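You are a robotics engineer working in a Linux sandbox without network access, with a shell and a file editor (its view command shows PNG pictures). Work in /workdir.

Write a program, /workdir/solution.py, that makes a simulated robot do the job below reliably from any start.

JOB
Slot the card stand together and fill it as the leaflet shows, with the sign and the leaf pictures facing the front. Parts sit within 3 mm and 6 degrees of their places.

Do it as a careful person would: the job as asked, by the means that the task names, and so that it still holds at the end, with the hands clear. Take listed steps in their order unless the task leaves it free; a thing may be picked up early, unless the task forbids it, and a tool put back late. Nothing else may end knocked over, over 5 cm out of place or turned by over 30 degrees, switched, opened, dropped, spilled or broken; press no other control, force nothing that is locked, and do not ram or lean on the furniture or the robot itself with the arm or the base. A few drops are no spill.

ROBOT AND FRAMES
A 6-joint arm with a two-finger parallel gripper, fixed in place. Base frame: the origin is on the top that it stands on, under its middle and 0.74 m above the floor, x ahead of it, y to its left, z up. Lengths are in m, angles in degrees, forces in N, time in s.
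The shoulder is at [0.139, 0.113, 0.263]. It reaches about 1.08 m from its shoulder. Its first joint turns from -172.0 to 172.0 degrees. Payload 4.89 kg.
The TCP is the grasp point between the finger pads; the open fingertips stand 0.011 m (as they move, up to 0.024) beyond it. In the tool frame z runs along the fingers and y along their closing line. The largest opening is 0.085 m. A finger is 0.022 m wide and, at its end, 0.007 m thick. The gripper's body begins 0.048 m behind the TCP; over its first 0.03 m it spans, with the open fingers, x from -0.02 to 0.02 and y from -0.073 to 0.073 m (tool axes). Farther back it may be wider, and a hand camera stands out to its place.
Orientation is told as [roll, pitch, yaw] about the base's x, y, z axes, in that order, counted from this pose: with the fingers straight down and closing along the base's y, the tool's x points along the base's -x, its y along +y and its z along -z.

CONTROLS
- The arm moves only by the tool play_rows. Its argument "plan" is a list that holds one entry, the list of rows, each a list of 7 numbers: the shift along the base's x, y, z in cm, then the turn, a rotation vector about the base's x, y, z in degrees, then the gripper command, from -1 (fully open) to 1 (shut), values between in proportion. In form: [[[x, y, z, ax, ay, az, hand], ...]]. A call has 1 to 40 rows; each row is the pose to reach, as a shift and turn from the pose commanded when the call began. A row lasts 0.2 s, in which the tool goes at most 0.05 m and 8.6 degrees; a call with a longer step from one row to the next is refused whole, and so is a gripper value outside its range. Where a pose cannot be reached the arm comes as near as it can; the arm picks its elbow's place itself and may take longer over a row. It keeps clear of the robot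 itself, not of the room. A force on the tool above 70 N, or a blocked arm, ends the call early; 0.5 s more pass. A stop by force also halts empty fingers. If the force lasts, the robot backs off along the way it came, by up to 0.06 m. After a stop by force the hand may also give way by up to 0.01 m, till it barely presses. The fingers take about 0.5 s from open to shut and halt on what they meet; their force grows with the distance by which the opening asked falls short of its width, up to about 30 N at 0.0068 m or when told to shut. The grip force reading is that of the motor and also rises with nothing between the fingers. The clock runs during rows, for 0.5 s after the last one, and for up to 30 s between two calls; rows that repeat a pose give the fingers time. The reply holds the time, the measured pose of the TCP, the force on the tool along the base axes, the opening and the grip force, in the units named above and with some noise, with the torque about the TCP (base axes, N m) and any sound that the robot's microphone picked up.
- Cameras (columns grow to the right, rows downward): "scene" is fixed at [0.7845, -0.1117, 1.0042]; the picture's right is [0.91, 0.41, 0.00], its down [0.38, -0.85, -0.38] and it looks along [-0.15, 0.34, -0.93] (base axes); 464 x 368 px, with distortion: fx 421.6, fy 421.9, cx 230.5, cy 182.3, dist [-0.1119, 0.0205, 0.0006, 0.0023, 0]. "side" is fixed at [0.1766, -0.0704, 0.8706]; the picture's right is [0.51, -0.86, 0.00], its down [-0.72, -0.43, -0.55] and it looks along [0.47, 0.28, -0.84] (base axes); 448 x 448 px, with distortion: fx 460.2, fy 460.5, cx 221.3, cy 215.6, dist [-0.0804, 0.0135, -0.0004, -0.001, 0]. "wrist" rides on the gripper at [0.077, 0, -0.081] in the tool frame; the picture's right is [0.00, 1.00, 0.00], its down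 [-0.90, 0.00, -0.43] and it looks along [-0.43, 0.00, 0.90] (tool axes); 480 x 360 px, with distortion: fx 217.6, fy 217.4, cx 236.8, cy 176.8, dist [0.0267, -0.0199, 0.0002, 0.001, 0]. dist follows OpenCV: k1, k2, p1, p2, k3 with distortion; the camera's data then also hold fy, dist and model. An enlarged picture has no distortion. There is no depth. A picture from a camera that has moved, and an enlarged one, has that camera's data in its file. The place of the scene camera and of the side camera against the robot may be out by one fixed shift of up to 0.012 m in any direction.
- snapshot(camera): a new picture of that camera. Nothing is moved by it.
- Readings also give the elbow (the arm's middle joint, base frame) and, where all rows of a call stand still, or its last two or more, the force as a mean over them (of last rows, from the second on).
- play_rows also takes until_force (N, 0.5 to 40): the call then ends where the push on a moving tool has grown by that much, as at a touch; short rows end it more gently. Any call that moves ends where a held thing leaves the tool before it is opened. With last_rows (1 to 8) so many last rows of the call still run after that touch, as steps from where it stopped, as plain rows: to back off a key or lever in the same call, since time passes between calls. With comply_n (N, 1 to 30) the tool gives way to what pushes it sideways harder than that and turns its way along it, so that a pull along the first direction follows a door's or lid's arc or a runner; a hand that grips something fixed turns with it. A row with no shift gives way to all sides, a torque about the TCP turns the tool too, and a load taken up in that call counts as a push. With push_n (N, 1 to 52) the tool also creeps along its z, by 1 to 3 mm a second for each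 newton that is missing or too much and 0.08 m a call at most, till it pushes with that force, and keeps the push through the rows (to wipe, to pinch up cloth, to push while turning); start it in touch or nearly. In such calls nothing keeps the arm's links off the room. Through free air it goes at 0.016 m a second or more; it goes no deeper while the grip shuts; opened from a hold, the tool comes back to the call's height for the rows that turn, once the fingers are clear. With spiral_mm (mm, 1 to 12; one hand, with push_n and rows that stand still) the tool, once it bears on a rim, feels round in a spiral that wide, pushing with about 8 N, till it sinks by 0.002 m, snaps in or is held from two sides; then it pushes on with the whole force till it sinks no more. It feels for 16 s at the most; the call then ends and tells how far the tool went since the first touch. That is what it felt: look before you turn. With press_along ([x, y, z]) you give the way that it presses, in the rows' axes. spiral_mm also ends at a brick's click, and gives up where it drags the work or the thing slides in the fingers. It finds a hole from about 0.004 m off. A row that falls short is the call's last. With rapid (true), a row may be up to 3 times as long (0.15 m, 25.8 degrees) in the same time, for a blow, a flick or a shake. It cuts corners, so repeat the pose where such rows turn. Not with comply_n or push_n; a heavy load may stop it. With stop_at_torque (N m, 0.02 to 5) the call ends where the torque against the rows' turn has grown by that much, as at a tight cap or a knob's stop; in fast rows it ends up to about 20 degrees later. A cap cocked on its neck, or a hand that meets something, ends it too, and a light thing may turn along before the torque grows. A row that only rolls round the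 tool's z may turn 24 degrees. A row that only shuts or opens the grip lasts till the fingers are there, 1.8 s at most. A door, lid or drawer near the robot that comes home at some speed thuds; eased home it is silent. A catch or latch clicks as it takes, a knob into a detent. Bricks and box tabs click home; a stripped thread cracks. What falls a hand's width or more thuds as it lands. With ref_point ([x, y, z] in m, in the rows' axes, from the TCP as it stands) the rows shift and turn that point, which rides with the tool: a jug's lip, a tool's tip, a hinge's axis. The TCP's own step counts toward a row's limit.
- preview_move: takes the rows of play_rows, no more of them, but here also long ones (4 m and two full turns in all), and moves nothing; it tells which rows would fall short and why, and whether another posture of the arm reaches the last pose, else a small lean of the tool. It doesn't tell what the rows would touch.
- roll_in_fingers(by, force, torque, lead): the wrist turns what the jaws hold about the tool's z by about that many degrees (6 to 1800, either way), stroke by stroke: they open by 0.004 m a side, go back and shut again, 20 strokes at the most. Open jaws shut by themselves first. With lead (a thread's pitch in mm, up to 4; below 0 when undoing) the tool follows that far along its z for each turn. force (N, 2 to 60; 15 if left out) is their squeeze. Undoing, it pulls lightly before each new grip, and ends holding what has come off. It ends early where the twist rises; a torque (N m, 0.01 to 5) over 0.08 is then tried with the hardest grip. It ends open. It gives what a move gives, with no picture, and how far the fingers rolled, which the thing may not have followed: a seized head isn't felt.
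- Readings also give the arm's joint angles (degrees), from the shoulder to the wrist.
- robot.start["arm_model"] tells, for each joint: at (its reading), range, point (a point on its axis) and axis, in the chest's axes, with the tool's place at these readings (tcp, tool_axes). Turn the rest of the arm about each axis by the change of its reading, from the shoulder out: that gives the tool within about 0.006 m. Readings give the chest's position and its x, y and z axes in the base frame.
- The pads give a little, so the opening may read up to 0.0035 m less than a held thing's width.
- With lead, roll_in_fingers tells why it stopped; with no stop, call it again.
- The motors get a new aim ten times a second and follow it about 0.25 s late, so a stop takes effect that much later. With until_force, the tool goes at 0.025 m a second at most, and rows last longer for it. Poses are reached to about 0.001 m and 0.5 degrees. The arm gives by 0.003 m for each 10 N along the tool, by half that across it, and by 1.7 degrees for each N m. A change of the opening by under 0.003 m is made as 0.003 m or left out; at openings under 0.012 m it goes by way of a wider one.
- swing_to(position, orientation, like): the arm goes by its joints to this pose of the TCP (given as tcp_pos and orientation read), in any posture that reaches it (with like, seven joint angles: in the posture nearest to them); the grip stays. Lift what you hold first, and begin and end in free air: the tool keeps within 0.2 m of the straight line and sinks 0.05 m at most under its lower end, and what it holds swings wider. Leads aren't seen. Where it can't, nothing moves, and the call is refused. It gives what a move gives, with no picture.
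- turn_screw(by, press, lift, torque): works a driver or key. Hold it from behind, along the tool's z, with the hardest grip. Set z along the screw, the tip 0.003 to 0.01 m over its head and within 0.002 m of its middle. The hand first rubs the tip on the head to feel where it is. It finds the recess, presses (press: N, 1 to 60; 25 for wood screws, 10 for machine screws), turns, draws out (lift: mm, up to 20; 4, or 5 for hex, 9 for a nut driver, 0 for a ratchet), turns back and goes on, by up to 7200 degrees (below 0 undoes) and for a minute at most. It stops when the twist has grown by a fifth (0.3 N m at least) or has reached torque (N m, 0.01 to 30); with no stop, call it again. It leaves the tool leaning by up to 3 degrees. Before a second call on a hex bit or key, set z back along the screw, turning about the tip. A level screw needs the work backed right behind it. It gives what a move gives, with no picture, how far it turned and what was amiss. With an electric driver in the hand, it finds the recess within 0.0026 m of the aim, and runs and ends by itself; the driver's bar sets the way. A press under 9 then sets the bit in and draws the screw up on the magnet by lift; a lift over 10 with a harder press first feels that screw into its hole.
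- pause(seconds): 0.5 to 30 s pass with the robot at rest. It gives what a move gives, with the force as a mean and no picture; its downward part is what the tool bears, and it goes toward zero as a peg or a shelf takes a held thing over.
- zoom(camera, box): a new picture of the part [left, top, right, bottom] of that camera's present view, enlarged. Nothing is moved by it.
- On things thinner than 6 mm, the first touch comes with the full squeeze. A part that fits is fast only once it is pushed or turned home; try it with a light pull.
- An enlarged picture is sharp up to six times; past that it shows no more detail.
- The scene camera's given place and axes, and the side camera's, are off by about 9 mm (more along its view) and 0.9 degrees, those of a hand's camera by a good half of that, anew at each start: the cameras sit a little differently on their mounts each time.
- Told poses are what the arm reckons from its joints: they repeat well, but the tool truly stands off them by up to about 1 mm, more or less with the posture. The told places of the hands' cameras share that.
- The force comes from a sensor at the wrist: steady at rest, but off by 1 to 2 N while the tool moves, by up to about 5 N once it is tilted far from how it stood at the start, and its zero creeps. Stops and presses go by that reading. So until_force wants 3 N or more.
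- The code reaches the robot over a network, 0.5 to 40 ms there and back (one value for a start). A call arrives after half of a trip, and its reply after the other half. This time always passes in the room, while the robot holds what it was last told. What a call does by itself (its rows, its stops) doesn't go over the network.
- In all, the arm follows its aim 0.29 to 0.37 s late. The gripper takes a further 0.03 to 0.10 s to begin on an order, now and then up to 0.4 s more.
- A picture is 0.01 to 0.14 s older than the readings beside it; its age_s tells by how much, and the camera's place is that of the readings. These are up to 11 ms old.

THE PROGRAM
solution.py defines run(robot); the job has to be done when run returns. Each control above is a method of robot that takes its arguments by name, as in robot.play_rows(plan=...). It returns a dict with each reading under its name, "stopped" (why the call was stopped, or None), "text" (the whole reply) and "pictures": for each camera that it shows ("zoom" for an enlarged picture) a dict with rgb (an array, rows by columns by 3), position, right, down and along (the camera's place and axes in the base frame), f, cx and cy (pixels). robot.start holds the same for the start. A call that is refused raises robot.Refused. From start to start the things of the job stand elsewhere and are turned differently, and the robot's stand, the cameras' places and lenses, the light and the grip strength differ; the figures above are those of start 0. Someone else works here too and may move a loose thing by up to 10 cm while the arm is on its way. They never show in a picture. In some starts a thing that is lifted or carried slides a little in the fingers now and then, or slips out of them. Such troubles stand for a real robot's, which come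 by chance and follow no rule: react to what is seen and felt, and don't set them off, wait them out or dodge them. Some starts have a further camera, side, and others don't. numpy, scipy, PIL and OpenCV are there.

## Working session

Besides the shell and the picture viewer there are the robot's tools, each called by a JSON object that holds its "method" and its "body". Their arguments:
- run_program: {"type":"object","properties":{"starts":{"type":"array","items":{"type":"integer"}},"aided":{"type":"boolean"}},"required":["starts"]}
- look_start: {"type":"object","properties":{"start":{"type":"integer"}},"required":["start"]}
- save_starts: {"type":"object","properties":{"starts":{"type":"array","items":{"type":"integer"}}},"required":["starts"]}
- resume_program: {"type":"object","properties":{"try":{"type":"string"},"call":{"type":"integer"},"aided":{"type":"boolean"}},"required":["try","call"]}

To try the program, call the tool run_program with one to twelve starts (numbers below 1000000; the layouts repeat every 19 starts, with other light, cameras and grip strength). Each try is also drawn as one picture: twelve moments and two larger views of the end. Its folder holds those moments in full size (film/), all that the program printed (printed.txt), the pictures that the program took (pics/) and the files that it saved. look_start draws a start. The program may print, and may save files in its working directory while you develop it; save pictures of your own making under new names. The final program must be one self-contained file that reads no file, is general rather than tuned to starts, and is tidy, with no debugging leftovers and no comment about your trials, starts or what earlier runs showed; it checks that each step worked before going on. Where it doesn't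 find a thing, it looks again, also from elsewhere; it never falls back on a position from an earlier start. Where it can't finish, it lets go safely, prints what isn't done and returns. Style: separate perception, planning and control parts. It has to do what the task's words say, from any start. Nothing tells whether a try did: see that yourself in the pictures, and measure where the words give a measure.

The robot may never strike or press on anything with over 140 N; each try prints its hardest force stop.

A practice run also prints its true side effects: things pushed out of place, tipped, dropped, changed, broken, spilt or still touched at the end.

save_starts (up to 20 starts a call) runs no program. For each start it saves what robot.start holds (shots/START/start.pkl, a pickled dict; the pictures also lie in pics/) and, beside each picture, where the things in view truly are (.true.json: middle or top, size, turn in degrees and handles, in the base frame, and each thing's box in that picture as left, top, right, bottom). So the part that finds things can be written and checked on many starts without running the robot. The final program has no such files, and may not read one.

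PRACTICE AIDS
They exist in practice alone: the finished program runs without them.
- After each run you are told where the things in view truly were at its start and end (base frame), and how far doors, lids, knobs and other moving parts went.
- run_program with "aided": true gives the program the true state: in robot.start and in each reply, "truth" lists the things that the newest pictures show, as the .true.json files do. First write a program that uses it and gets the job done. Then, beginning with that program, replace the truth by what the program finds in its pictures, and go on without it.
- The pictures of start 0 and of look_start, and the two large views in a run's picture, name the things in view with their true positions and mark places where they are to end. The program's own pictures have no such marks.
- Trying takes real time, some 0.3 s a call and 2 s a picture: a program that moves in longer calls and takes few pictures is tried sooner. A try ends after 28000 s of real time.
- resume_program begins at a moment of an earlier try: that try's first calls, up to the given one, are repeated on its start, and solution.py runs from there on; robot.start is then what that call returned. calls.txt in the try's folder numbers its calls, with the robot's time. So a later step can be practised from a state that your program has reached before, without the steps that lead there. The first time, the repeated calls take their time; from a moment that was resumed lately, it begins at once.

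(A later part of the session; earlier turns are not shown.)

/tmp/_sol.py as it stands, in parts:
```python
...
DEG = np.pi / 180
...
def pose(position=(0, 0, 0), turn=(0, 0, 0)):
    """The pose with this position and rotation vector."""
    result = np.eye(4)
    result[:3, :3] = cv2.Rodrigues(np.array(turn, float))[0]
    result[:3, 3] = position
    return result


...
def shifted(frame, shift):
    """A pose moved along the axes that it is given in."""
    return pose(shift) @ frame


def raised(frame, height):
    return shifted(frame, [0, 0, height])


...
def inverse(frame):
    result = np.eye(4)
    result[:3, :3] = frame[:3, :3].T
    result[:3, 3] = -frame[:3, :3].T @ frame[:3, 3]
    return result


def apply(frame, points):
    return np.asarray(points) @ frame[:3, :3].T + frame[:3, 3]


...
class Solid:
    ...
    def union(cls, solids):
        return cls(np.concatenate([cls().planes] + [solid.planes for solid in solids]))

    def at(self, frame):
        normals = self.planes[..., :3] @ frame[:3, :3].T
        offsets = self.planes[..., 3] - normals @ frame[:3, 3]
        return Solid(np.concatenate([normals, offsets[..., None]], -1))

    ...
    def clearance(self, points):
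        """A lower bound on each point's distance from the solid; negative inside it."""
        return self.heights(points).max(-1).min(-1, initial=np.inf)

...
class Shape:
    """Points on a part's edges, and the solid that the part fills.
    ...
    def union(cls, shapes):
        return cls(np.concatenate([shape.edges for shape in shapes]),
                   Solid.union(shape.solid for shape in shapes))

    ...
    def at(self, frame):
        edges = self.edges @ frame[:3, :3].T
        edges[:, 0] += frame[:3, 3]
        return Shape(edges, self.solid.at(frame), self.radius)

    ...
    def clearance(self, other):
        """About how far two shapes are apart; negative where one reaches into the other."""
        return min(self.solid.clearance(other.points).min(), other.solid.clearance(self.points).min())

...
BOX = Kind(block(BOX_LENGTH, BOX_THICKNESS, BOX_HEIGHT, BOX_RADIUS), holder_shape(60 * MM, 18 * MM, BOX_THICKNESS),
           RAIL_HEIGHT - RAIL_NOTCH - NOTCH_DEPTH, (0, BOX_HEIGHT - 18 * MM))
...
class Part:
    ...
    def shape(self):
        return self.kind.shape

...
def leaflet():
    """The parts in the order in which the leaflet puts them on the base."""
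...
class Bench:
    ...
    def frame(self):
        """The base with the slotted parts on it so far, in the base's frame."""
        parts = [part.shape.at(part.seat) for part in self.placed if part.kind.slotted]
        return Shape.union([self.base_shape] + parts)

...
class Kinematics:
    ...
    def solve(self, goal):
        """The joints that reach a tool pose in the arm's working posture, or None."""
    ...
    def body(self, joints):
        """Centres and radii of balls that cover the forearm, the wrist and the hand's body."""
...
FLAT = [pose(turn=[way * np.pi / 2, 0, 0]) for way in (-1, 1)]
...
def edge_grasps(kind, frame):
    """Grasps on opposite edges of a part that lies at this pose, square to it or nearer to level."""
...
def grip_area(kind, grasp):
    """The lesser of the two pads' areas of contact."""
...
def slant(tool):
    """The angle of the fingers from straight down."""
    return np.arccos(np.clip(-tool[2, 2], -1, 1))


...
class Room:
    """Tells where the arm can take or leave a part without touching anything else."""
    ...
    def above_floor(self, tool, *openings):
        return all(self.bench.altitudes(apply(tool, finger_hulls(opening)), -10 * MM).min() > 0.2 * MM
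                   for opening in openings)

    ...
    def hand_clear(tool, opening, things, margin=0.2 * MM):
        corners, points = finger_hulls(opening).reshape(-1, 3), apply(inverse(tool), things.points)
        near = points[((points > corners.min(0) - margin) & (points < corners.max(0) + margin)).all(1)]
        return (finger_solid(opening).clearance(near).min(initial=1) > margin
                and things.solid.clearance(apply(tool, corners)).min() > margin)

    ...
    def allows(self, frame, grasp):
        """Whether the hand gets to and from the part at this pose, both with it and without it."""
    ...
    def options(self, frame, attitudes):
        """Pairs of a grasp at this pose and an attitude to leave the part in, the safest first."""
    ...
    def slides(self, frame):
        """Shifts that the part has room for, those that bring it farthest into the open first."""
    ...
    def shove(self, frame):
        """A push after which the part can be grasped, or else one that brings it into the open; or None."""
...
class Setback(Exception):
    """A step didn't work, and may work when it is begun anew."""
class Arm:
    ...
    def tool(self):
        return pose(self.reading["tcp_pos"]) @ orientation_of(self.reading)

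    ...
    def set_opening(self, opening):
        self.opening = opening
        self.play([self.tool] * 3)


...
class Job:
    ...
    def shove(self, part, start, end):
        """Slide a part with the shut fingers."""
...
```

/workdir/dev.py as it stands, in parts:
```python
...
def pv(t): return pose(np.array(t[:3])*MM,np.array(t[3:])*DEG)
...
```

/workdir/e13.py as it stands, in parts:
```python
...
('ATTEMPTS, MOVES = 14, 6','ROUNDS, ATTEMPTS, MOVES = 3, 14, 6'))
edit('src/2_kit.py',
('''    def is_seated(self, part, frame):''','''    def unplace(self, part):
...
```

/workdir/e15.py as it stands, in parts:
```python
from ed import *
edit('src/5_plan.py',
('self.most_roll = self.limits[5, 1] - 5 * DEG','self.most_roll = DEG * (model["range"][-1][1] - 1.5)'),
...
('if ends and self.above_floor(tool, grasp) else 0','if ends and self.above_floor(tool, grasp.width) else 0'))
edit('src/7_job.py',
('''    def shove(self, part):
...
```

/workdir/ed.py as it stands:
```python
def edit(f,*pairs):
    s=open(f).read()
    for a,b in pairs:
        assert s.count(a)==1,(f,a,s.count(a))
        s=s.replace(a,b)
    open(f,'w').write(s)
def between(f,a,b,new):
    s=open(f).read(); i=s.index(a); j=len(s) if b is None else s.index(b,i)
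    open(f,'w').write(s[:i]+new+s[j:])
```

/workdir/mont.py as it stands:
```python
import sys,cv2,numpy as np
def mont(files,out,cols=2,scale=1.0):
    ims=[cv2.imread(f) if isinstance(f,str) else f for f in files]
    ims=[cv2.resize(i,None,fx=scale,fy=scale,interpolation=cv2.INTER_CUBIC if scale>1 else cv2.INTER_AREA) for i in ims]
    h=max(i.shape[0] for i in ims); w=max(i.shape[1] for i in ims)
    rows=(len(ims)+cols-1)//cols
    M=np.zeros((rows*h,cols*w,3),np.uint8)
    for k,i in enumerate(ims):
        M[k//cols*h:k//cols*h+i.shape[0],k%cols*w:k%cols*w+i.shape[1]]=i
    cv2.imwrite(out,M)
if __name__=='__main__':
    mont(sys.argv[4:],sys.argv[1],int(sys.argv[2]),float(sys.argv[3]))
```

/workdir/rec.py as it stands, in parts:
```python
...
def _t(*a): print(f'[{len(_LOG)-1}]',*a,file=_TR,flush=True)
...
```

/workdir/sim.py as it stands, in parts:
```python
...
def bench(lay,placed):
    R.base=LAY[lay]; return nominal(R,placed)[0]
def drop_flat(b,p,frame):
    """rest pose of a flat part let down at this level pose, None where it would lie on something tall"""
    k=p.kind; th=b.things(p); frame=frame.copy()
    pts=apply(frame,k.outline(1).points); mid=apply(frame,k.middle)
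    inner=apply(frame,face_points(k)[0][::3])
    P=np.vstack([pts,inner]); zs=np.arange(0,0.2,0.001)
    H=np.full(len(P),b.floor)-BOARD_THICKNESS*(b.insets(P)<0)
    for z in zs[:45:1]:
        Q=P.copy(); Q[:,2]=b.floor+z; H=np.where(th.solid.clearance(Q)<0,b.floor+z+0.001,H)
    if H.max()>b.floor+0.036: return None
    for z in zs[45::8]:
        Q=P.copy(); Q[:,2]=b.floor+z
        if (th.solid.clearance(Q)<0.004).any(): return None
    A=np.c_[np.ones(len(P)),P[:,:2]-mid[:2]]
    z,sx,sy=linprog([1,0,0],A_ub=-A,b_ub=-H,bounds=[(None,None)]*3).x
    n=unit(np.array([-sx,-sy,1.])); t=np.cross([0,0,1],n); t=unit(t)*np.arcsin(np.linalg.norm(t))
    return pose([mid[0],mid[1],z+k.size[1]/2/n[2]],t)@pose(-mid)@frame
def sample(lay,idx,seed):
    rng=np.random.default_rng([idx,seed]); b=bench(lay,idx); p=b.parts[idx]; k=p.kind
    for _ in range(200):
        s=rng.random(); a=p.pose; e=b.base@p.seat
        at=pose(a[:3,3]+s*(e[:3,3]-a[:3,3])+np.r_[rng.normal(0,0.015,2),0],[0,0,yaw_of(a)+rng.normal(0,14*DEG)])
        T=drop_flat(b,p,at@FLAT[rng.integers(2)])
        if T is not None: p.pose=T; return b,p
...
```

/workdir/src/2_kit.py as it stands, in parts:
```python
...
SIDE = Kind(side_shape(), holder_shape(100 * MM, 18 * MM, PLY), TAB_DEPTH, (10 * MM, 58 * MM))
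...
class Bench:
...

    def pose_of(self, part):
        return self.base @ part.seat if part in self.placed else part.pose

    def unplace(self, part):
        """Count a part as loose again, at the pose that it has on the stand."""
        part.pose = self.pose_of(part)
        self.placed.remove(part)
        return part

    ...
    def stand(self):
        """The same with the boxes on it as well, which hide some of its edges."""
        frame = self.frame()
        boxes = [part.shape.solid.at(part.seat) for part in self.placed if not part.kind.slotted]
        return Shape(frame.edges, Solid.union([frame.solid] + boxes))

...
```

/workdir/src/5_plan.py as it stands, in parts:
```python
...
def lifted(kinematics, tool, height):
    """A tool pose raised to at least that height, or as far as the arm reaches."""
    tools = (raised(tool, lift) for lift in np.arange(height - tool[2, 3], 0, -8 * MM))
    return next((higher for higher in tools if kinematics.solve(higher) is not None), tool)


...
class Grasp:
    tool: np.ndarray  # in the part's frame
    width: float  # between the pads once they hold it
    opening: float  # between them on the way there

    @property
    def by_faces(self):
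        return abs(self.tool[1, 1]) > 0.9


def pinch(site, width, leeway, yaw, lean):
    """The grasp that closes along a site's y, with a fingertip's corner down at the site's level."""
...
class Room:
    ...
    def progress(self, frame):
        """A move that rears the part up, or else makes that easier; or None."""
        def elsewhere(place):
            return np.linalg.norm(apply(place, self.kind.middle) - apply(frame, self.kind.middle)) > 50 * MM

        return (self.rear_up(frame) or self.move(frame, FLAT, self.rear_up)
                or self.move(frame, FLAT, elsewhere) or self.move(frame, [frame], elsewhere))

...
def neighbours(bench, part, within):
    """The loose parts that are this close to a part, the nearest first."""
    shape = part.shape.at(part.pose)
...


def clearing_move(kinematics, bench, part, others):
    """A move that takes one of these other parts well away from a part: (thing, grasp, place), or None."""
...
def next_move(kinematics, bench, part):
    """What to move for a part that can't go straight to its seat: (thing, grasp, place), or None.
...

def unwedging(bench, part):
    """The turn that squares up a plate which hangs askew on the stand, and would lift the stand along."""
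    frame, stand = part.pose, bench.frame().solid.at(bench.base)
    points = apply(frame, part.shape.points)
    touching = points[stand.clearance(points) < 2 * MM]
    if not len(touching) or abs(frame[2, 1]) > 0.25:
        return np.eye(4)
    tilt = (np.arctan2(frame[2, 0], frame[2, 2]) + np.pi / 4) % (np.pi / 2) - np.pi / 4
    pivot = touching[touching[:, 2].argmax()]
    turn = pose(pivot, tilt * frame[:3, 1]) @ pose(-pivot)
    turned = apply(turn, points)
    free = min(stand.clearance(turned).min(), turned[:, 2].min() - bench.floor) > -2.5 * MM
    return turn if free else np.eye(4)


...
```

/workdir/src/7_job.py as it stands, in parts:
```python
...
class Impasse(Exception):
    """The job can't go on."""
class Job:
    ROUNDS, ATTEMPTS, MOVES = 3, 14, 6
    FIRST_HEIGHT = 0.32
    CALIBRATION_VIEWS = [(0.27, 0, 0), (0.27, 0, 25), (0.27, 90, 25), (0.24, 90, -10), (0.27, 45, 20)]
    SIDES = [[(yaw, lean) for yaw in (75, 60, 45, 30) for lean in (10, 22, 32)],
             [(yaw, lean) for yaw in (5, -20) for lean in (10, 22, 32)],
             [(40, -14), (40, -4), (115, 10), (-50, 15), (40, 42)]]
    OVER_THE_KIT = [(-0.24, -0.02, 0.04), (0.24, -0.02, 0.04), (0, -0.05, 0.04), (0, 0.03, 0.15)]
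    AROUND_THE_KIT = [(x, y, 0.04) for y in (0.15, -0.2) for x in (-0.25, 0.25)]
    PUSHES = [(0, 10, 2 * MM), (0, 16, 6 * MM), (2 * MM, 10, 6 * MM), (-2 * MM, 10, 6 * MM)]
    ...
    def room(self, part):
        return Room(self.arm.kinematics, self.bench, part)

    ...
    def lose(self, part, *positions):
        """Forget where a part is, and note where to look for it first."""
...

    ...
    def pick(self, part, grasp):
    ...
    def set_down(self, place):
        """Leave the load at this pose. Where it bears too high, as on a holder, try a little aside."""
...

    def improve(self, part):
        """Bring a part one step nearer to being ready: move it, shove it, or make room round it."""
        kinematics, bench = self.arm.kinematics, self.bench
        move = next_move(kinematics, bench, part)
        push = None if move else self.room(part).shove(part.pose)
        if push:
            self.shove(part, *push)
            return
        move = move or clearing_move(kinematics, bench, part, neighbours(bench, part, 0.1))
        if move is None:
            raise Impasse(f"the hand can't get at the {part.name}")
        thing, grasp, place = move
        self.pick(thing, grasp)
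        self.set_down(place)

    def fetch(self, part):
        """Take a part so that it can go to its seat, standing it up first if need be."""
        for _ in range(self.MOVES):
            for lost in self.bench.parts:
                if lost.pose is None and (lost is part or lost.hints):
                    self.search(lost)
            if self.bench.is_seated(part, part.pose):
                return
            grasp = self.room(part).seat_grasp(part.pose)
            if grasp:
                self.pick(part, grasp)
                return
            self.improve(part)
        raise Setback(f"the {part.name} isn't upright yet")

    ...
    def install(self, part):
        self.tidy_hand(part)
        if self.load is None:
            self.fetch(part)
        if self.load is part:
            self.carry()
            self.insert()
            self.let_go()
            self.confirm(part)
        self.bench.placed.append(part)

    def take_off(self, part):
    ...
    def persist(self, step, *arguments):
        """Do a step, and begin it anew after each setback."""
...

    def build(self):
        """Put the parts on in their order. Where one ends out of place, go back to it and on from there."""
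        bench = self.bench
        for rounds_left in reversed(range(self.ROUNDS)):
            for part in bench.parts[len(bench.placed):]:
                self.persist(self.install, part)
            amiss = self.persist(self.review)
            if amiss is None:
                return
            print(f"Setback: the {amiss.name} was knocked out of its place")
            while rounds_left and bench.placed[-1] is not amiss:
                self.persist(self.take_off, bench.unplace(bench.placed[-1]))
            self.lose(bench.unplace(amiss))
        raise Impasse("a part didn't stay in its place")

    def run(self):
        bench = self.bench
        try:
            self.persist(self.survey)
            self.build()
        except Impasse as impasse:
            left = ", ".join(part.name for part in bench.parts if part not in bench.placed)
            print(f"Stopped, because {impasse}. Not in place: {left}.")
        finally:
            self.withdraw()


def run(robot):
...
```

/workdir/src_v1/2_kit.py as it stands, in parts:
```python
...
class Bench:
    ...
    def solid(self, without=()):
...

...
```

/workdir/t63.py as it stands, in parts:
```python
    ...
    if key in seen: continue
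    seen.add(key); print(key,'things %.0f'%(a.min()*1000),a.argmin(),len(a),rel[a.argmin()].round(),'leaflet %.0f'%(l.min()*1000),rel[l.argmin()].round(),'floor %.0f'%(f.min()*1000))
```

```bash
cd /workdir && cat s1.txt s2.txt | wc -l; grep -h "NONE\|LONG\|Error" s1.txt s2.txt | cut -c1-260; echo; cat s1.txt s2.txt | awk '{n=gsub(/@|shove/,"&"); split($1,a,","); k=(a[2]<2?"side":a[2]<7?"rail":"box"); c[k" "n]++} END{for(x in c) print x,c[x]}' | sort; grep -h "^a,[0-6]," s1.txt s2.txt | cut -c1-200 | head -48
```

```text
108
a,8,14 [144  70   8] up[ 0. -1.  0.] y10 purple :f30/30a281@-100,-124U NONE 132s
a,8,23 [142  59  23] up[ 0.  -0.9 -0.4] y12 shove+8+18 purple :f30/30a281@-100,-124U NONE 236s
a,10,11 [186  72  21] up[ 0.2 -1.  -0.1] y-53 NONE 80s
a,10,12 [252  66  20] up[ 0.2 -1.  -0. ] y-7 NONE 65s
a,10,18 [305  95   8] up[ 0. -1.  0.] y2 NONE 37s

box 0 3
box 1 4
box 2 35
box 3 14
box 4 1
box 5 3
rail 0 1
rail 1 9
rail 2 22
side 1 11
side 2 5
a,0,0 [-94   4  28] up[-0.  -0.9 -0.4] y91 e60/30a20@-60,-108E f45/45a495@-135,-24U READY 76s
a,2,0 [ -89 -116    3] up[0. 1. 0.] y-5 e15/75a40@-180,-132E READY 7s
a,4,0 [-205  -42   21] up[ 0.  1. -0.] y-23 e42/45a101@-156,-132E READY 13s
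a,0,1 [-141   23   21] up[ 0.1 -0.9 -0.3] y53 e40/68a63@164,-28U READY 6s
a,2,1 [-111 -112   19] up[ 0.   0.9 -0.5] y3 e19/75a43@228,-28E f45/45a292@44,-132U READY 13s
a,4,1 [-267  -49   13] up[ 0.   1.  -0.2] y-2 e31/60a54@-156,-132E READY 19s
a,0,2 [-107   -4   27] up[ 0.  -1.  -0.2] y81 e63/30a50@164,-28E f45/45a495@-135,-24U READY 38s
a,2,2 [-123 -114    3] up[0. 1. 0.] y-6 e15/75a38@180,-20E f45/45a292@44,-132U READY 16s
a,4,2 [-211  -60   20] up[0.1 1.  0. ] y14 e27/60a74@-156,-132E READY 19s
a,0,3 [-102   35   24] up[ 0.1 -0.9 -0.4] y77 e54/45a88@164,-28E f45/45a495@-135,-24U READY 41s
a,2,3 [-196 -145    3] up[0. 1. 0.] y-7 e45/45a22@-156,-132E f45/45a292@-156,-132U READY 18s
a,4,3 [-154  -24   21] up[0. 1. 0.] y23 e45/45a68@180,-20E f45/45a292@44,-132U READY 14s
a,0,4 [-62   2  33] up[ 0. -1.  0.] y96 e60/30a20@164,-28E f45/45a495@-135,-24U READY 30s
a,2,4 [-133  -79   26] up[ 0.  -0.8  0.6] y-11 READY 0s
a,4,4 [-246  -68   19] up[0. 1. 0.] y13 e43/45a88@-156,-132E READY 10s
a,0,5 [-130   32   21] up[ 0.1 -0.9 -0.3] y54 e42/68a63@164,-28U READY 4s
a,2,5 [-67 -98  20] up[ 0.   0.9 -0.5] y-11 f62/75a90@-156,-132E READY 11s
a,4,5 [-156  -63   21] up[0. 1. 0.] y28 e60/30a68@180,-20E f45/45a292@44,-132U READY 14s
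a,0,6 [ 4  3 33] up[0. 1. 0.] y81 e15/75a29@164,-28U READY 5s
a,2,6 [-153  -63   21] up[ 0. -1.  0.] y16 e15/75a112@244,-20E f45/45a292@-156,-132U READY 14s
a,4,6 [-204  -43   21] up[ 0.1  1.  -0. ] y-6 e27/60a68@-156,-132E READY 14s
a,0,7 [-55 -38  33] up[0. 1. 0.] y70 e30/60a25@-135,-24U READY 2s
a,2,7 [-252 -164   11] up[ 0.   1.  -0.2] y12 e61/30a20@-156,-132E f45/45a292@-156,-132U READY 17s
a,4,7 [-144  -66   26] up[ 0.1  1.  -0. ] y-3 e51/45a61@180,-20E f45/45a292@44,-132U READY 14s
a,1,0 [-162   17   16] up[ 0.1 -1.  -0.3] y72 e35/60a40@-188,60E f45/45a495@-135,-24U READY 72s
a,3,0 [-260 -117   15] up[-0.2  1.  -0. ] y-4 e20/60a74@180,-20E f45/45a292@44,-132U READY 19s
a,6,0 [-186   72    3] up[0. 1. 0.] y4 e45/45a22@-228,12E f45/45a292@44,-132U READY 14s
a,1,1 [-54  -7  33] up[0. 1. 0.] y93 e60/30a20@-172,60E READY 10s
a,3,1 [-223 -130   11] up[-0.1  1.  -0. ] y10 e23/60a74@180,-20E f45/45a292@44,-132U READY 18s
a,6,1 [-288  128    8] up[-0.1 -1.  -0.3] y25 e29/60a25@-228,12E f45/45a292@44,-132U READY 16s
a,1,2 [-43  -4  33] up[0. 1. 0.] y87 e60/30a20@-172,60E READY 11s
a,3,2 [-311 -132   14] up[0.  0.9 0.3] y-0 e45/45a20@252,-36E f45/45a292@-180,-132U READY 21s
a,6,2 [-270  104   14] up[-0.  -0.9 -0.3] y-5 e45/45a20@-228,12E f45/45a292@44,-132U READY 16s
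a,1,3 [-109  -11   27] up[0.  1.  0.2] y84 e20/60a43@-135,-24U READY 4s
a,3,3 [-268 -124   16] up[-0.1  1.   0.1] y-23 e54/45a58@-156,-132E f45/45a292@-180,-132U READY 22s
a,6,3 [-250  132    3] up[ 0. -1.  0.] y-8 e15/75a47@-228,-52E READY 35s
a,1,4 [-98 -45  30] up[0.1 1.  0.2] y73 e12/68a63@-135,-24U READY 2s
a,3,4 [-245  -88   19] up[ 0.   1.  -0.1] y18 e43/45a115@-156,-132E f45/45a292@-180,-132U READY 21s
a,6,4 [-209  120   10] up[-0.  -1.  -0.3] y7 e43/45a20@-228,12E f45/45a292@44,-132U READY 14s
a,1,5 [-70  15  33] up[0. 1. 0.] y92 e45/45a40@-172,60E READY 12s
a,3,5 [-261 -126   15] up[-0.2  1.   0. ] y-2 e12/68a94@180,-20E f45/45a292@44,-132U READY 16s
a,6,5 [-185   41   17] up[0.1 1.  0.2] y-19 e50/45a20@-228,12E f45/45a292@44,-132U READY 17s
a,1,6 [-109  -28   27] up[-0.   1.   0.2] y97 e35/45a22@-135,-24U READY 3s
a,3,6 [-146  -99   12] up[ 0.   1.  -0.3] y14 e45/45a20@180,-20E f45/45a292@44,-132U READY 16s
a,6,6 [-241   63   13] up[-0.1  1.   0. ] y-5 e52/30a140@-228,12E f45/45a292@44,-132U READY 14s
a,1,7 [-73   2  33] up[0. 1. 0.] y99 e45/45a40@-172,60E READY 14s
a,3,7 [-204  -84   17] up[-0.1  1.  -0.3] y-1 e30/60a74@180,-20E f45/45a292@44,-132U READY 16s
a,6,7 [-248   46   19] up[ 0.  1. -0.] y-13 e28/60a92@-228,12E READY 6s
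```

```bash
cd /workdir && cat > t64.py <<'EOF'
from sim import *
for c in sys.argv[1:]:
    lay,idx,seed=c.split(','); b,p=sample(lay,int(idx),int(seed))
    for q in b.parts[int(idx)+1:]: q.pose=None
    while len(b.placed)>3:
        r=Room(K,b,p); o=next(r.options(p.pose,FLAT),None); s=None if o else r.shove(p.pose)
        print(c,len(b.placed),'grasp' if o else 'shove %s'%((s[1]-s[0])[:2,3]*1000).round() if s else None,flush=True)
        if o: break
        b.placed.pop().pose=None
EOF
export OMP_NUM_THREADS=1 OPENBLAS_NUM_THREADS=1
(timeout 560 python t64.py a,8,14 a,10,11 a,10,12 > s1.txt 2>&1 &  timeout 560 python t64.py a,8,23 a,10,18 e,10,2 > s2.txt 2>&1; wait); cat s1.txt s2.txt
```

```text
a,8,14 8 None
a,8,14 7 None
a,8,14 6 shove [  0. -74.]
a,8,14 5 shove [ 28. -68.]
a,8,14 4 shove [ 28. -68.]
a,10,11 10 None
a,10,11 9 shove [-31.  13.]
a,10,11 8 shove [-31.  13.]
a,10,11 7 shove [-31.  13.]
a,10,11 6 shove [-62.   0.]
a,10,11 5 shove [-62.   0.]
a,10,11 4 shove [-62.   0.]
a,10,12 10 None
a,10,12 9 grasp
a,8,23 8 shove [11. 28.]
a,8,23 7 shove [11. 28.]
a,8,23 6 grasp
a,10,18 10 None
a,10,18 9 None
a,10,18 8 None
a,10,18 7 None
a,10,18 6 None
a,10,18 5 None
a,10,18 4 None
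e,10,2 10 None
e,10,2 9 grasp
```

```bash
cd /workdir && cat > t65.py <<'EOF'
import sim
from sim import *
import dev
dev.LEANS=np.arange(-10,31,2)*DEG
def test(name,b,p):
    r=Room(K,b,p); ok=set()
    for g in edge_grasps(p.kind,p.pose):
        t=p.pose@g.tool
        if r.above_floor(t,g.width) and grip_area(p.kind,g)>18e-6 and r.allows(p.pose,g): ok.add(round(slant(t)/DEG))
    print(name,sorted(ok),flush=True)
for c in sys.argv[1:]:
    if c[0]=='@':
        b=bench('a',10); p=b.parts[10]; x,y=map(float,c[1:].split(','))
        p.pose=drop_flat(b,p,b.base@pv([x,y-39,0,-90,0,0])); print(p.pose[2,:3])
    else:
        lay,idx,seed=c.split(','); b,p=sample(lay,int(idx),int(seed))
    test(c,b,p)
EOF
sed -i 's/inner=apply(frame,face_points(k)\[0\]\[::3\])/G=grid(steps(k.size[0]\/2,0.003),[0],np.arange(0.001,k.size[2],0.002)); inner=apply(frame,G[k.shape.solid.clearance(G)<0])/' sim.py
export OMP_NUM_THREADS=1 OPENBLAS_NUM_THREADS=1
(timeout 560 python t65.py a,10,11 a,10,12 @305,76 @280,76 > s1.txt 2>&1 &  timeout 560 python t65.py a,8,23 a,10,18 e,10,2 @250,76 @250,95 > s2.txt 2>&1; wait); cat s1.txt s2.txt
```

```text
a,10,11 []
a,10,12 []
[ 0.   -0.97 -0.26]
@305,76 []
[ 0.01 -0.97 -0.26]
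@280,76 []
a,8,23 []
a,10,18 []
e,10,2 [14]
[ 0.01 -0.97 -0.25]
@250,76 [19, 20, 22]
[ 0. -1.  0.]
@250,95 [14]
```

```bash
cd /workdir && cat > t64.py <<'EOF'
from sim import *
for c in sys.argv[1:]:
    if c[0]=='@':
        b=bench('a',10); p=b.parts[10]; x,y,a=map(float,c[1:].split(','))
        p.pose=drop_flat(b,p,b.base@pv([x,y,0,0,0,a])@pv([0,-39,0,-90,0,0]))
    else:
        lay,idx,seed=c.split(','); b,p=sample(lay,int(idx),int(seed))
    for q in b.parts[b.parts.index(p)+1:]: q.pose=None
    while len(b.placed)>6:
        r=Room(K,b,p); o=next(r.options(p.pose,FLAT),None); s=None if o else r.shove(p.pose)
        print(c,len(b.placed),'grasp' if o else 'shove %s'%((s[1]-s[0])[:2,3]*1000).round() if s else None,flush=True)
        if o: break
        b.placed.pop().pose=None
EOF
export OMP_NUM_THREADS=1 OPENBLAS_NUM_THREADS=1
(timeout 560 python t64.py @305,76,0 @290,76,3 @305,90,-8 @305,-2,0 > s1.txt 2>&1 &  timeout 560 python t64.py @280,76,0 @290,60,-3 @305,76,10 @300,-18,0 > s2.txt 2>&1; wait); cat s1.txt s2.txt
```

```text
@305,76,0 10 None
@305,76,0 9 None
@305,76,0 8 None
@305,76,0 7 None
@290,76,3 10 None
@290,76,3 9 None
@290,76,3 8 None
@290,76,3 7 None
@305,90,-8 10 None
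@305,90,-8 9 shove [30.  0.]
@305,90,-8 8 shove [30.  0.]
@305,90,-8 7 shove [30.  0.]
@305,-2,0 10 grasp
@280,76,0 10 None
@280,76,0 9 None
@280,76,0 8 None
@280,76,0 7 None
@290,60,-3 10 None
@290,60,-3 9 shove [11. 28.]
@290,60,-3 8 shove [11. 28.]
@290,60,-3 7 shove [11. 28.]
@305,76,10 10 None
@305,76,10 9 None
```

```bash
cd /workdir && cat > t66.py <<'EOF'
from sim import *
import collections
b=bench('a',10); p=b.parts[10]; x,y,a=map(float,sys.argv[1].split(','))
p.pose=drop_flat(b,p,b.base@pv([x,y,0,0,0,a])@pv([0,-39,0,-90,0,0]))
self=Room(K,b,p); frame=p.pose; seen=set(); everything = Shape.union([self.things, self.kind.shape.at(frame)])
print([(s*1000).round()[:2].tolist() for s in self.slides(frame)])
for g in edge_grasps(p.kind,frame):
    t=frame@g.tool
    if not self.above_floor(t,g.width,g.opening) or grip_area(p.kind,g)<18e-6 or t[0,0]>0 or not self.hand_clear(t,g.opening,everything): continue
    j=K.solve(t)
    if j is None: continue
    c,r=K.body(j); rel=apply(inverse(b.base),c)*1000
    a=everything.solid.clearance(c)-r; l=self.leaflet.clearance(c)-r; f=c[:,2]-b.floor-.025-r
    key=(round(np.arcsin(t[0,2])/DEG),round(np.arcsin(t[1,2])/DEG),round(apply(inverse(b.base),t[:3,3])[0]*100))
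    if key in seen: continue
    seen.add(key); print(key,'things %.0f'%(a.min()*1000),a.argmin(),len(a),rel[a.argmin()].round(),'leaflet %.0f'%(l.min()*1000),'floor %.0f'%(f.min()*1000),(j/DEG).round())
EOF
python t66.py 305,76,0;  python t66.py 290,76,0
```

```text
[[-64.0, 0.0]]
(22, 0, 25) things -22 22 40 [ 70.  34. 210.] leaflet 73 floor 29 [ 11.  85.  17. 123.  94.  10.]
(45, -11, 25) things -48 17 40 [ 49. -36. 134.] leaflet 47 floor -5 [ 15.  83.  33. 159. 111.   1.]
(60, -7, 25) things -48 14 41 [-15. -35.  94.] leaflet 35 floor -37 [ 15.  86.  37. 182. 111.  -5.]
(30, 0, 26) things -39 21 40 [ 58.  11. 187.] leaflet 73 floor 17 [ 11.  82.  27. 138.  96.  10.]
(45, 0, 25) things -49 19 40 [ 32. -35. 128.] leaflet 66 floor -15 [ 12.  80.  40. 165.  99.   9.]
(60, 0, 25) things -43 27 41 [39. 69. 74.] leaflet 56 floor -48 [ 13.  85.  41. 186. 101.   6.]
(45, -11, 26) things -45 18 41 [ 52. -12. 134.] leaflet 47 floor -5 [ 15.  85.  29. 156. 111.   1.]
(60, -7, 26) things -47 14 41 [ -8. -35.  92.] leaflet 35 floor -37 [ 15.  88.  33. 180. 111.  -5.]
(45, 0, 26) things -49 19 40 [ 41. -35. 128.] leaflet 66 floor -15 [ 12.  82.  37. 163.  99.   9.]
(60, 0, 26) things -37 18 41 [ 27. -55.  61.] leaflet 56 floor -48 [ 13.  86.  38. 184. 101.   6.]
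(45, -11, 27) things -45 21 40 [ 41.  59. 134.] leaflet 47 floor -5 [ 15.  87.  23. 154. 111.   1.]
(60, -7, 27) things -47 14 40 [  0. -35.  90.] leaflet 34 floor -37 [ 15.  90.  28. 177. 110.  -5.]
(45, -11, 28) things -45 21 40 [ 50.  59. 134.] leaflet 47 floor -5 [ 15.  91.  16. 150. 111.   0.]
(60, -7, 28) things -47 14 40 [  8. -35.  88.] leaflet 34 floor -37 [ 15.  92.  23. 174. 110.  -5.]
(60, -7, 29) things -47 14 40 [ 15. -35.  86.] leaflet 34 floor -37 [ 15.  95.  17. 171. 110.  -6.]
[[-64.0, 0.0], [24.0, 0.0]]
(22, 0, 23) things -22 21 41 [ 60.  10. 210.] leaflet 73 floor 29 [ 11.  80.  27. 129.  94.  11.]
(30, -13, 24) things -38 19 41 [ 59.  17. 194.] leaflet 48 floor 26 [ 15.  83.  24. 133. 110.   7.]
(45, -11, 24) things -47 17 41 [ 35. -36. 134.] leaflet 47 floor -5 [ 16.  80.  39. 162. 112.   1.]
(60, -7, 23) things -48 14 40 [-28. -35.  96.] leaflet 35 floor -37 [ 16.  84.  42. 185. 111.  -5.]
(22, 0, 24) things -17 20 40 [ 74. -14. 215.] leaflet 74 floor 34 [ 11.  82.  22. 126.  94.  10.]
(30, 0, 24) things -42 21 40 [ 44.  10. 187.] leaflet 73 floor 17 [ 12.  78.  35. 142.  96.  10.]
(45, 0, 24) things -48 19 40 [ 18. -35. 128.] leaflet 66 floor -15 [ 12.  78.  46. 168.  99.   9.]
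(60, 0, 24) things -39 24 40 [-43.  63.  56.] leaflet 56 floor -48 [ 13.  83.  47. 188. 101.   7.]
(30, -13, 25) things -29 19 41 [ 68.  17. 194.] leaflet 48 floor 26 [ 15.  86.  17. 130. 110.   6.]
(45, -11, 25) things -47 17 40 [ 44. -36. 134.] leaflet 47 floor -5 [ 16.  82.  36. 160. 112.   1.]
(60, -7, 24) things -48 14 41 [-20. -35.  95.] leaflet 35 floor -37 [ 15.  85.  39. 183. 111.  -5.]
(30, 0, 25) things -42 21 40 [ 53.  11. 187.] leaflet 73 floor 17 [ 12.  80.  30. 140.  96.  10.]
(45, 0, 25) things -49 19 40 [ 26. -35. 128.] leaflet 66 floor -15 [ 12.  79.  42. 166.  99.   9.]
(45, -11, 26) things -45 21 40 [ 26.  59. 134.] leaflet 47 floor -5 [ 15.  84.  32. 158. 111.   1.]
(60, -7, 25) things -48 14 40 [-13. -35.  93.] leaflet 35 floor -37 [ 15.  87.  35. 181. 111.  -5.]
(30, 0, 26) things -35 21 40 [ 62.  11. 187.] leaflet 73 floor 17 [ 11.  83.  25. 137.  96.  10.]
(45, 0, 26) things -49 19 41 [ 35. -35. 128.] leaflet 66 floor -15 [ 12.  81.  39. 164.  99.   9.]
(60, 0, 25) things -40 27 40 [42. 69. 74.] leaflet 56 floor -48 [ 13.  85.  40. 185. 101.   6.]
(60, -7, 26) things -47 14 40 [ -5. -35.  92.] leaflet 34 floor -37 [ 15.  89.  31. 179. 111.  -5.]
(30, 0, 27) things -31 22 40 [ 66.  35. 187.] leaflet 73 floor 17 [ 11.  86.  19. 134.  96.  10.]
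(60, 0, 26) things -39 26 40 [29. 67. 68.] leaflet 56 floor -48 [ 13.  87.  37. 183. 101.   6.]
(45, -11, 27) things -45 21 40 [ 45.  59. 134.] leaflet 47 floor -5 [ 15.  88.  21. 152. 111.   0.]
(60, -7, 27) things -47 14 41 [  3. -35.  90.] leaflet 34 floor -37 [ 15.  91.  27. 176. 110.  -5.]
(60, -7, 28) things -47 14 40 [ 10. -35.  87.] leaflet 34 floor -37 [ 15.  93.  21. 173. 110.  -5.]
```

```bash
cd /workdir && cat > e16.py <<'EOF'
from ed import *
edit('src/2_kit.py',
('''    def pose_of(self, part):''','''    @property
    def due(self):
        """The part whose turn it is, or None when all are on the stand."""
        return next((part for part in self.parts if part not in self.placed), None)

    def pose_of(self, part):'''))
between('src/7_job.py','    def improve(self, part):','    def fetch(self, part):','''    def improve(self, part):
        """Bring a part a step nearer to being ready: move it, shove it, or make room round it."""
        kinematics, bench = self.arm.kinematics, self.bench
        move = next_move(kinematics, bench, part)
        push = None if move else self.room(part).shove(part.pose)
        if not (move or push):
            move = clearing_move(kinematics, bench, part, neighbours(bench, part, 0.1))
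        if move:
            thing, grasp, place = move
            self.pick(thing, grasp)
            self.set_down(place)
        elif push:
            self.shove(part, *push)
        elif stand_hinders(kinematics, bench, part):
            self.persist(self.take_off, bench.unplace(bench.placed[-1]))
        else:
            raise Impasse(f"the hand can't get at the {part.name}")

''')
between('src/7_job.py','    def build(self):','    def run(self):','''    def build(self):
        """Put the parts on in their order. Where one ends out of place, go back to it and on from there."""
        bench = self.bench
        for _ in range(self.STEPS):
            if bench.due:
                self.persist(self.install, bench.due)
                continue
            amiss = self.persist(self.review)
            if amiss is None:
                return
            print(f"Setback: the {amiss.name} was knocked out of its place")
            while bench.placed[-1] is not amiss:
                self.persist(self.take_off, bench.unplace(bench.placed[-1]))
            self.lose(bench.unplace(amiss))
        raise Impasse("the parts didn't stay in their places")

''')
edit('src/7_job.py',('ROUNDS, ATTEMPTS, MOVES = 3, 14, 6','STEPS, ATTEMPTS, MOVES = 27, 14, 8'),
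('''        """Take a part so that it can go to its seat, standing it up first if need be."""''',
 '''        """Make a part ready to go to its seat, and take it unless others have to go on first."""'''),
('''            if grasp:
                self.pick(part, grasp)
                return
''','''            if grasp:
                if part is self.bench.due:
                    self.pick(part, grasp)
                return
'''),
('''        self.bench.placed.append(part)
''','''        if part is self.bench.due:
            self.bench.placed.append(part)
'''))
edit('src/5_plan.py',('''def unwedging(bench, part):''','''def stand_hinders(kinematics, bench, part):
    """Whether the arm would get at a part if the last few rails and boxes were off the stand again."""
    tallest = [other for other in bench.placed[-5:] if other.kind is not SIDE]
    return bool(tallest and Room(kinematics, bench, part, *tallest).progress(part.pose))


def unwedging(bench, part):'''))
EOF
python e16.py; sed -i "s/b.placed)>6/b.placed)>4/" t64.py
export OMP_NUM_THREADS=1 OPENBLAS_NUM_THREADS=1
cat > t67.py <<'EOF'
from sim import *
for c in sys.argv[1:]:
    b=bench('a',10); p=b.parts[10]; x,y,a=map(float,c.split(','))
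    p.pose=drop_flat(b,p,b.base@pv([x,y,0,0,0,a])@pv([0,-39,0,-90,0,0])); t=time.time()
    print(c,[bool(Room(K,b,p,*b.placed[-n:]).progress(p.pose)) for n in (4,5,6)],round(time.time()-t),flush=True)
EOF
(timeout 560 python t67.py 305,76,0 290,76,3 305,90,-8 305,95,2 > s1.txt 2>&1 &  timeout 560 python t67.py 280,76,0 290,60,-3 305,76,10 252,66,-7 > s2.txt 2>&1; wait); cat s1.txt s2.txt
```

```text
305,76,0 [True, True, True] 24
290,76,3 [True, True, True] 18
305,90,-8 [False, False, False] 130
305,95,2 [False, False, False] 45
280,76,0 [True, True, True] 21
290,60,-3 [True, True, True] 23
305,76,10 [True, True, True] 25
252,66,-7 [True, True, True] 40
```

```bash
cd /workdir && sed -i 's/bench.placed\[-5:\]/bench.placed[-4:]/' src/5_plan.py && cat drop.py && cat > drop2.py <<'EOF'

_carry=Job.carry; _DROPPED=[]
def _c(j):
    rng=np.random.default_rng(int(abs(j.bench.mat[0,3])*1e6)+j.bench.parts.index(j.load))
    p=j.load
    if p.kind is BOX and p not in _DROPPED and (p.colour=='purple' or rng.random()<0.5):
        _DROPPED.append(p); way=1 if p.colour=='purple' else rng.choice([-1,1])
        toward=(j.bench.base[:3,3]-p.pose[:3,3])*[1,1,0]*rng.random()*(0.1 if p.colour=='purple' else 0.35)
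        T=lifted(j.arm.kinematics,shifted(j.arm.tool,toward+way*j.bench.mat[:3,1]*rng.uniform(0.008,0.022)),j.arm.tool[2,3]+0.02)
        j.arm.move(raised(j.arm.tool,0.01) if j.arm.kinematics.solve(raised(j.arm.tool,0.01)) is not None else j.arm.tool,T@pose(turn=T[:3,:3].T@j.bench.mat[:3,0]*-way*10*DEG))
        _t('DROP',p.name); j.arm.set_opening(0.06); j.arm.set_opening(0); raise Setback('dropped')
    _carry(j)
Job.carry=_c
EOF
./build.sh rec.py drop2.py
```

```text
# ---- development: deliberate drops ----
import random as _rnd
_install=Job.install
_PLAN=None
_carry=Job.carry
def _dropping(self):
    global _PLAN
    if _PLAN is None:
        _rnd.seed(int(abs(self.bench.base[0,3])*1e7)+SEED); _PLAN=set(_rnd.sample(range(11),NDROP))
    k=self.bench.parts.index(self.load)
    if k in _PLAN:
        _PLAN.discard(k); arm=self.arm
        hover=self.load.kind.entry+HOVER; drop=-(self.load_points()@self.seat_tool()[2,:3]).min()
        goal=lifted(arm.kinematics,raised(self.seat_tool(),hover),self.bench.top()+HOVER+drop)
        P=path_poses(arm.tool,route(arm.kinematics,arm.tool,goal,hand_outline(0,self.load_points()),partial(self.bench.skyline,self.load)),30*MM,6*DEG)
        n=_rnd.randint(2,len(P)); arm.play(P[:n]+P[n-1:n])
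        _t('DROP',self.load.name,n,len(P),arm.tool[:3,3]*1000)
        arm.set_opening(arm.width+8*MM); arm.opening=0; arm.play([arm.tool]*5); raise Setback('dropped')
    _carry(self)
Job.carry=_dropping
SEED,NDROP=0,4
_nm=next_move; _SH=set()
def next_move(k,b,p):
    if SHOVE and p not in _SH and Room(k,b,p).shove(p.pose):
        _SH.add(p); return None
    return _nm(k,b,p)
SHOVE=False
2374 solution.py
```

{"method": "run_program", "body": {"starts": [74,75,77,78], "aided": true}}

```text
start 74: the program ran to its end; ended at 937 s after 472 calls; force stops 0; side effects: none; picture: runs/034_start74/film.png
truly, at the start (base frame, m): stand base middle [0.76, 0.231, 0.024], turned 0.0 degrees; stepped side middle [0.625, 0.208, 0.075], turned 0.0 degrees; stepped side middle [0.57, 0.208, 0.075], turned 0.0 degrees; sign rail middle [0.465, 0.082, 0.039], turned 0.0 degrees; plain rail middle [0.465, 0.142, 0.039], turned 0.0 degrees; plain rail middle [0.465, 0.202, 0.039], turned 0.0 degrees; plain rail middle [0.465, 0.262, 0.039], turned 0.0 degrees; plain rail middle [0.465, 0.322, 0.039], turned 0.0 degrees; red card box middle [1.065, 0.137, 0.048], turned 0.0 degrees; yellow card box middle [0.925, 0.267, 0.048], turned 0.0 degrees; green card box middle [0.925, 0.137, 0.048], turned 0.0 degrees; purple card box middle [1.065, 0.267, 0.048], turned 0.0 degrees; red leaf blotter middle [0.237, 0.275, 0.024], turned 0.0 degrees; felt pad middle [0.237, 0.177, 0.024], turned 0.0 degrees; green leaf blotter middle [0.237, 0.373, 0.024], turned 0.0 degrees; grey project board middle [0.76, 0.207, 0.014], turned 0.0 degrees
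truly, at the end (base frame, m): stand base middle [0.76, 0.23, 0.024], turned 0.0 degrees; stepped side middle [0.796, 0.238, 0.094], turned 0.0 degrees; stepped side middle [0.724, 0.237, 0.094], turned 0.0 degrees; sign rail middle [0.76, 0.184, 0.07], turned 1.0 degrees; plain rail middle [0.76, 0.237, 0.11], turned 1.0 degrees; plain rail middle [0.76, 0.211, 0.09], turned 1.0 degrees; plain rail middle [0.76, 0.262, 0.13], turned 1.0 degrees; plain rail middle [0.76, 0.288, 0.15], turned 1.0 degrees; red card box middle [0.761, 0.197, 0.119], turned 0.0 degrees; yellow card box middle [0.76, 0.223, 0.139], turned 1.0 degrees; green card box middle [0.76, 0.249, 0.159], turned 0.0 degrees; purple card box middle [0.76, 0.275, 0.179], turned 0.0 degrees; red leaf blotter middle [0.237, 0.275, 0.024], turned 0.0 degrees; felt pad middle [0.237, 0.177, 0.024], turned 0.0 degrees; green leaf blotter middle [0.237, 0.373, 0.024], turned 0.0 degrees; grey project board middle [0.76, 0.207, 0.014], turned 0.0 degrees
Setback: stopped in row 5: the held thing left the tool; the commanded pose is now the measured one
Setback: dropped
Setback: dropped
Setback: stopped in row 6: the held thing left the tool; the commanded pose is now the measured one
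Setback: stopped in row 40: the held thing left the tool; the commanded pose is now the measured one
cpu 129 calls 473

start 75: the program ran to its end; ended at 1574 s after 713 calls; force stops 0; side effects: none; picture: runs/034_start75/film.png
truly, at the start (base frame, m): stand base middle [0.76, 0.23, 0.024], turned 0.0 degrees; stepped side middle [0.625, 0.208, 0.075], turned 0.0 degrees; stepped side middle [0.57, 0.208, 0.075], turned 0.0 degrees; sign rail middle [0.465, 0.082, 0.039], turned 0.0 degrees; plain rail middle [0.465, 0.142, 0.039], turned 0.0 degrees; plain rail middle [0.465, 0.202, 0.039], turned 0.0 degrees; plain rail middle [0.465, 0.262, 0.039], turned 0.0 degrees; plain rail middle [0.465, 0.322, 0.039], turned 0.0 degrees; red card box middle [1.065, 0.137, 0.048], turned 0.0 degrees; yellow card box middle [0.925, 0.267, 0.048], turned 0.0 degrees; green card box middle [0.925, 0.137, 0.048], turned 0.0 degrees; purple card box middle [1.065, 0.267, 0.048], turned 0.0 degrees; felt pad middle [0.237, 0.177, 0.024], turned 0.0 degrees; red leaf blotter middle [0.237, 0.275, 0.024], turned 0.0 degrees; grey project board middle [0.76, 0.207, 0.014], turned 0.0 degrees
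truly, at the end (base frame, m): stand base middle [0.76, 0.23, 0.024], turned 0.0 degrees; stepped side middle [0.796, 0.238, 0.094], turned 0.0 degrees; stepped side middle [0.724, 0.237, 0.094], turned 0.0 degrees; sign rail middle [0.76, 0.184, 0.07], turned 0.0 degrees; plain rail middle [0.76, 0.211, 0.09], turned 0.0 degrees; plain rail middle [0.76, 0.237, 0.11], turned 0.0 degrees; plain rail middle [0.76, 0.263, 0.13], turned 0.0 degrees; plain rail middle [0.76, 0.288, 0.15], turned -180.0 degrees; red card box middle [0.761, 0.198, 0.119], turned 0.0 degrees; yellow card box middle [0.76, 0.223, 0.139], turned 0.0 degrees; green card box middle [0.761, 0.249, 0.159], turned 0.0 degrees; purple card box middle [0.761, 0.275, 0.179], turned 0.0 degrees; felt pad middle [0.237, 0.177, 0.024], turned 0.0 degrees; red leaf blotter middle [0.237, 0.275, 0.024], turned 0.0 degrees; grey project board middle [0.76, 0.207, 0.014], turned 0.0 degrees
Setback: dropped
Setback: dropped
Setback: dropped
cpu 698 calls 714

start 77: the program ran to its end; ended at 1230 s after 609 calls; force stops 0; side effects: none; picture: runs/034_start77/film.png
truly, at the start (base frame, m): stand base middle [0.76, 0.23, 0.024], turned 0.0 degrees; stepped side middle [0.625, 0.208, 0.075], turned 0.0 degrees; stepped side middle [0.57, 0.208, 0.075], turned 0.0 degrees; sign rail middle [0.465, 0.082, 0.039], turned 0.0 degrees; plain rail middle [0.465, 0.142, 0.039], turned 0.0 degrees; plain rail middle [0.465, 0.202, 0.039], turned 0.0 degrees; plain rail middle [0.465, 0.262, 0.039], turned 0.0 degrees; plain rail middle [0.465, 0.322, 0.039], turned 0.0 degrees; red card box middle [1.065, 0.137, 0.048], turned 0.0 degrees; yellow card box middle [0.925, 0.267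, 0.048], turned 0.0 degrees; green card box middle [0.925, 0.137, 0.048], turned 0.0 degrees; purple card box middle [1.065, 0.267, 0.048], turned 0.0 degrees; green leaf blotter middle [0.237, 0.373, 0.024], turned 0.0 degrees; card stand leaflet middle [0.755, 0.519, 0.133], turned -6.0 degrees; red leaf blotter middle [0.237, 0.275, 0.024], turned 0.0 degrees
truly, at the end (base frame, m): stand base middle [0.761, 0.228, 0.024], turned 0.0 degrees; stepped side middle [0.797, 0.236, 0.094], turned 0.0 degrees; stepped side middle [0.725, 0.236, 0.094], turned 0.0 degrees; sign rail middle [0.761, 0.182, 0.07], turned 0.0 degrees; plain rail middle [0.761, 0.208, 0.09], turned 0.0 degrees; plain rail middle [0.761, 0.234, 0.11], turned 0.0 degrees; plain rail middle [0.761, 0.26, 0.13], turned 0.0 degrees; plain rail middle [0.761, 0.286, 0.15], turned 0.0 degrees; red card box middle [0.763, 0.194, 0.119], turned 0.0 degrees; yellow card box middle [0.762, 0.221, 0.139], turned -1.0 degrees; green card box middle [0.762, 0.247, 0.159], turned 0.0 degrees; purple card box middle [0.762, 0.273, 0.179], turned 0.0 degrees; green leaf blotter middle [0.237, 0.373, 0.024], turned 0.0 degrees; card stand leaflet middle [0.755, 0.519, 0.133], turned -6.0 degrees; red leaf blotter middle [0.237, 0.275, 0.024], turned 0.0 degrees
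Setback: stopped in row 6: the held thing left the tool; the commanded pose is now the measured one
Setback: the plain rail 2 didn't go in
Setback: dropped
Setback: dropped
Setback: stopped in row 5: the held thing left the tool; the commanded pose is now the measured one
Setback: the green card box wasn't where it had been
Setback: dropped
Setback: stopped in row 7: the held thing left the tool; the commanded pose is now the measured one
cpu 278 calls 610

start 78: the program ran to its end; ended at 850 s after 430 calls; force stops 0; side effects: none; picture: runs/034_start78/film.png
truly, at the start (base frame, m): stand base middle [0.76, 0.231, 0.024], turned 0.0 degrees; stepped side middle [0.625, 0.208, 0.075], turned 0.0 degrees; stepped side middle [0.57, 0.208, 0.075], turned 0.0 degrees; sign rail middle [0.465, 0.082, 0.039], turned 0.0 degrees; plain rail middle [0.465, 0.142, 0.039], turned 0.0 degrees; plain rail middle [0.465, 0.202, 0.039], turned 0.0 degrees; plain rail middle [0.465, 0.262, 0.039], turned 0.0 degrees; plain rail middle [0.465, 0.322, 0.039], turned 0.0 degrees; red card box middle [1.065, 0.137, 0.048], turned 0.0 degrees; yellow card box middle [0.925, 0.267, 0.048], turned 0.0 degrees; green card box middle [0.925, 0.137, 0.048], turned 0.0 degrees; purple card box middle [1.065, 0.267, 0.048], turned 0.0 degrees; felt pad middle [0.237, 0.177, 0.024], turned 0.0 degrees; red leaf blotter middle [0.237, 0.275, 0.024], turned 0.0 degrees
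truly, at the end (base frame, m): stand base middle [0.76, 0.23, 0.024], turned 0.0 degrees; stepped side middle [0.724, 0.238, 0.094], turned 0.0 degrees; stepped side middle [0.796, 0.238, 0.094], turned 0.0 degrees; sign rail middle [0.76, 0.185, 0.07], turned 0.0 degrees; plain rail middle [0.76, 0.21, 0.09], turned 0.0 degrees; plain rail middle [0.76, 0.237, 0.11], turned 0.0 degrees; plain rail middle [0.76, 0.262, 0.13], turned 0.0 degrees; plain rail middle [0.76, 0.289, 0.15], turned 0.0 degrees; red card box middle [0.761, 0.198, 0.119], turned 0.0 degrees; yellow card box middle [0.76, 0.222, 0.139], turned 0.0 degrees; green card box middle [0.76, 0.25, 0.159], turned 0.0 degrees; purple card box middle [0.76, 0.275, 0.179], turned 0.0 degrees; felt pad middle [0.237, 0.177, 0.024], turned 0.0 degrees; red leaf blotter middle [0.237, 0.275, 0.024], turned 0.0 degrees
Setback: dropped
Setback: stopped in row 40: the held thing left the tool; the commanded pose is now the measured one
Setback: dropped
Setback: dropped
cpu 119 calls 431
```

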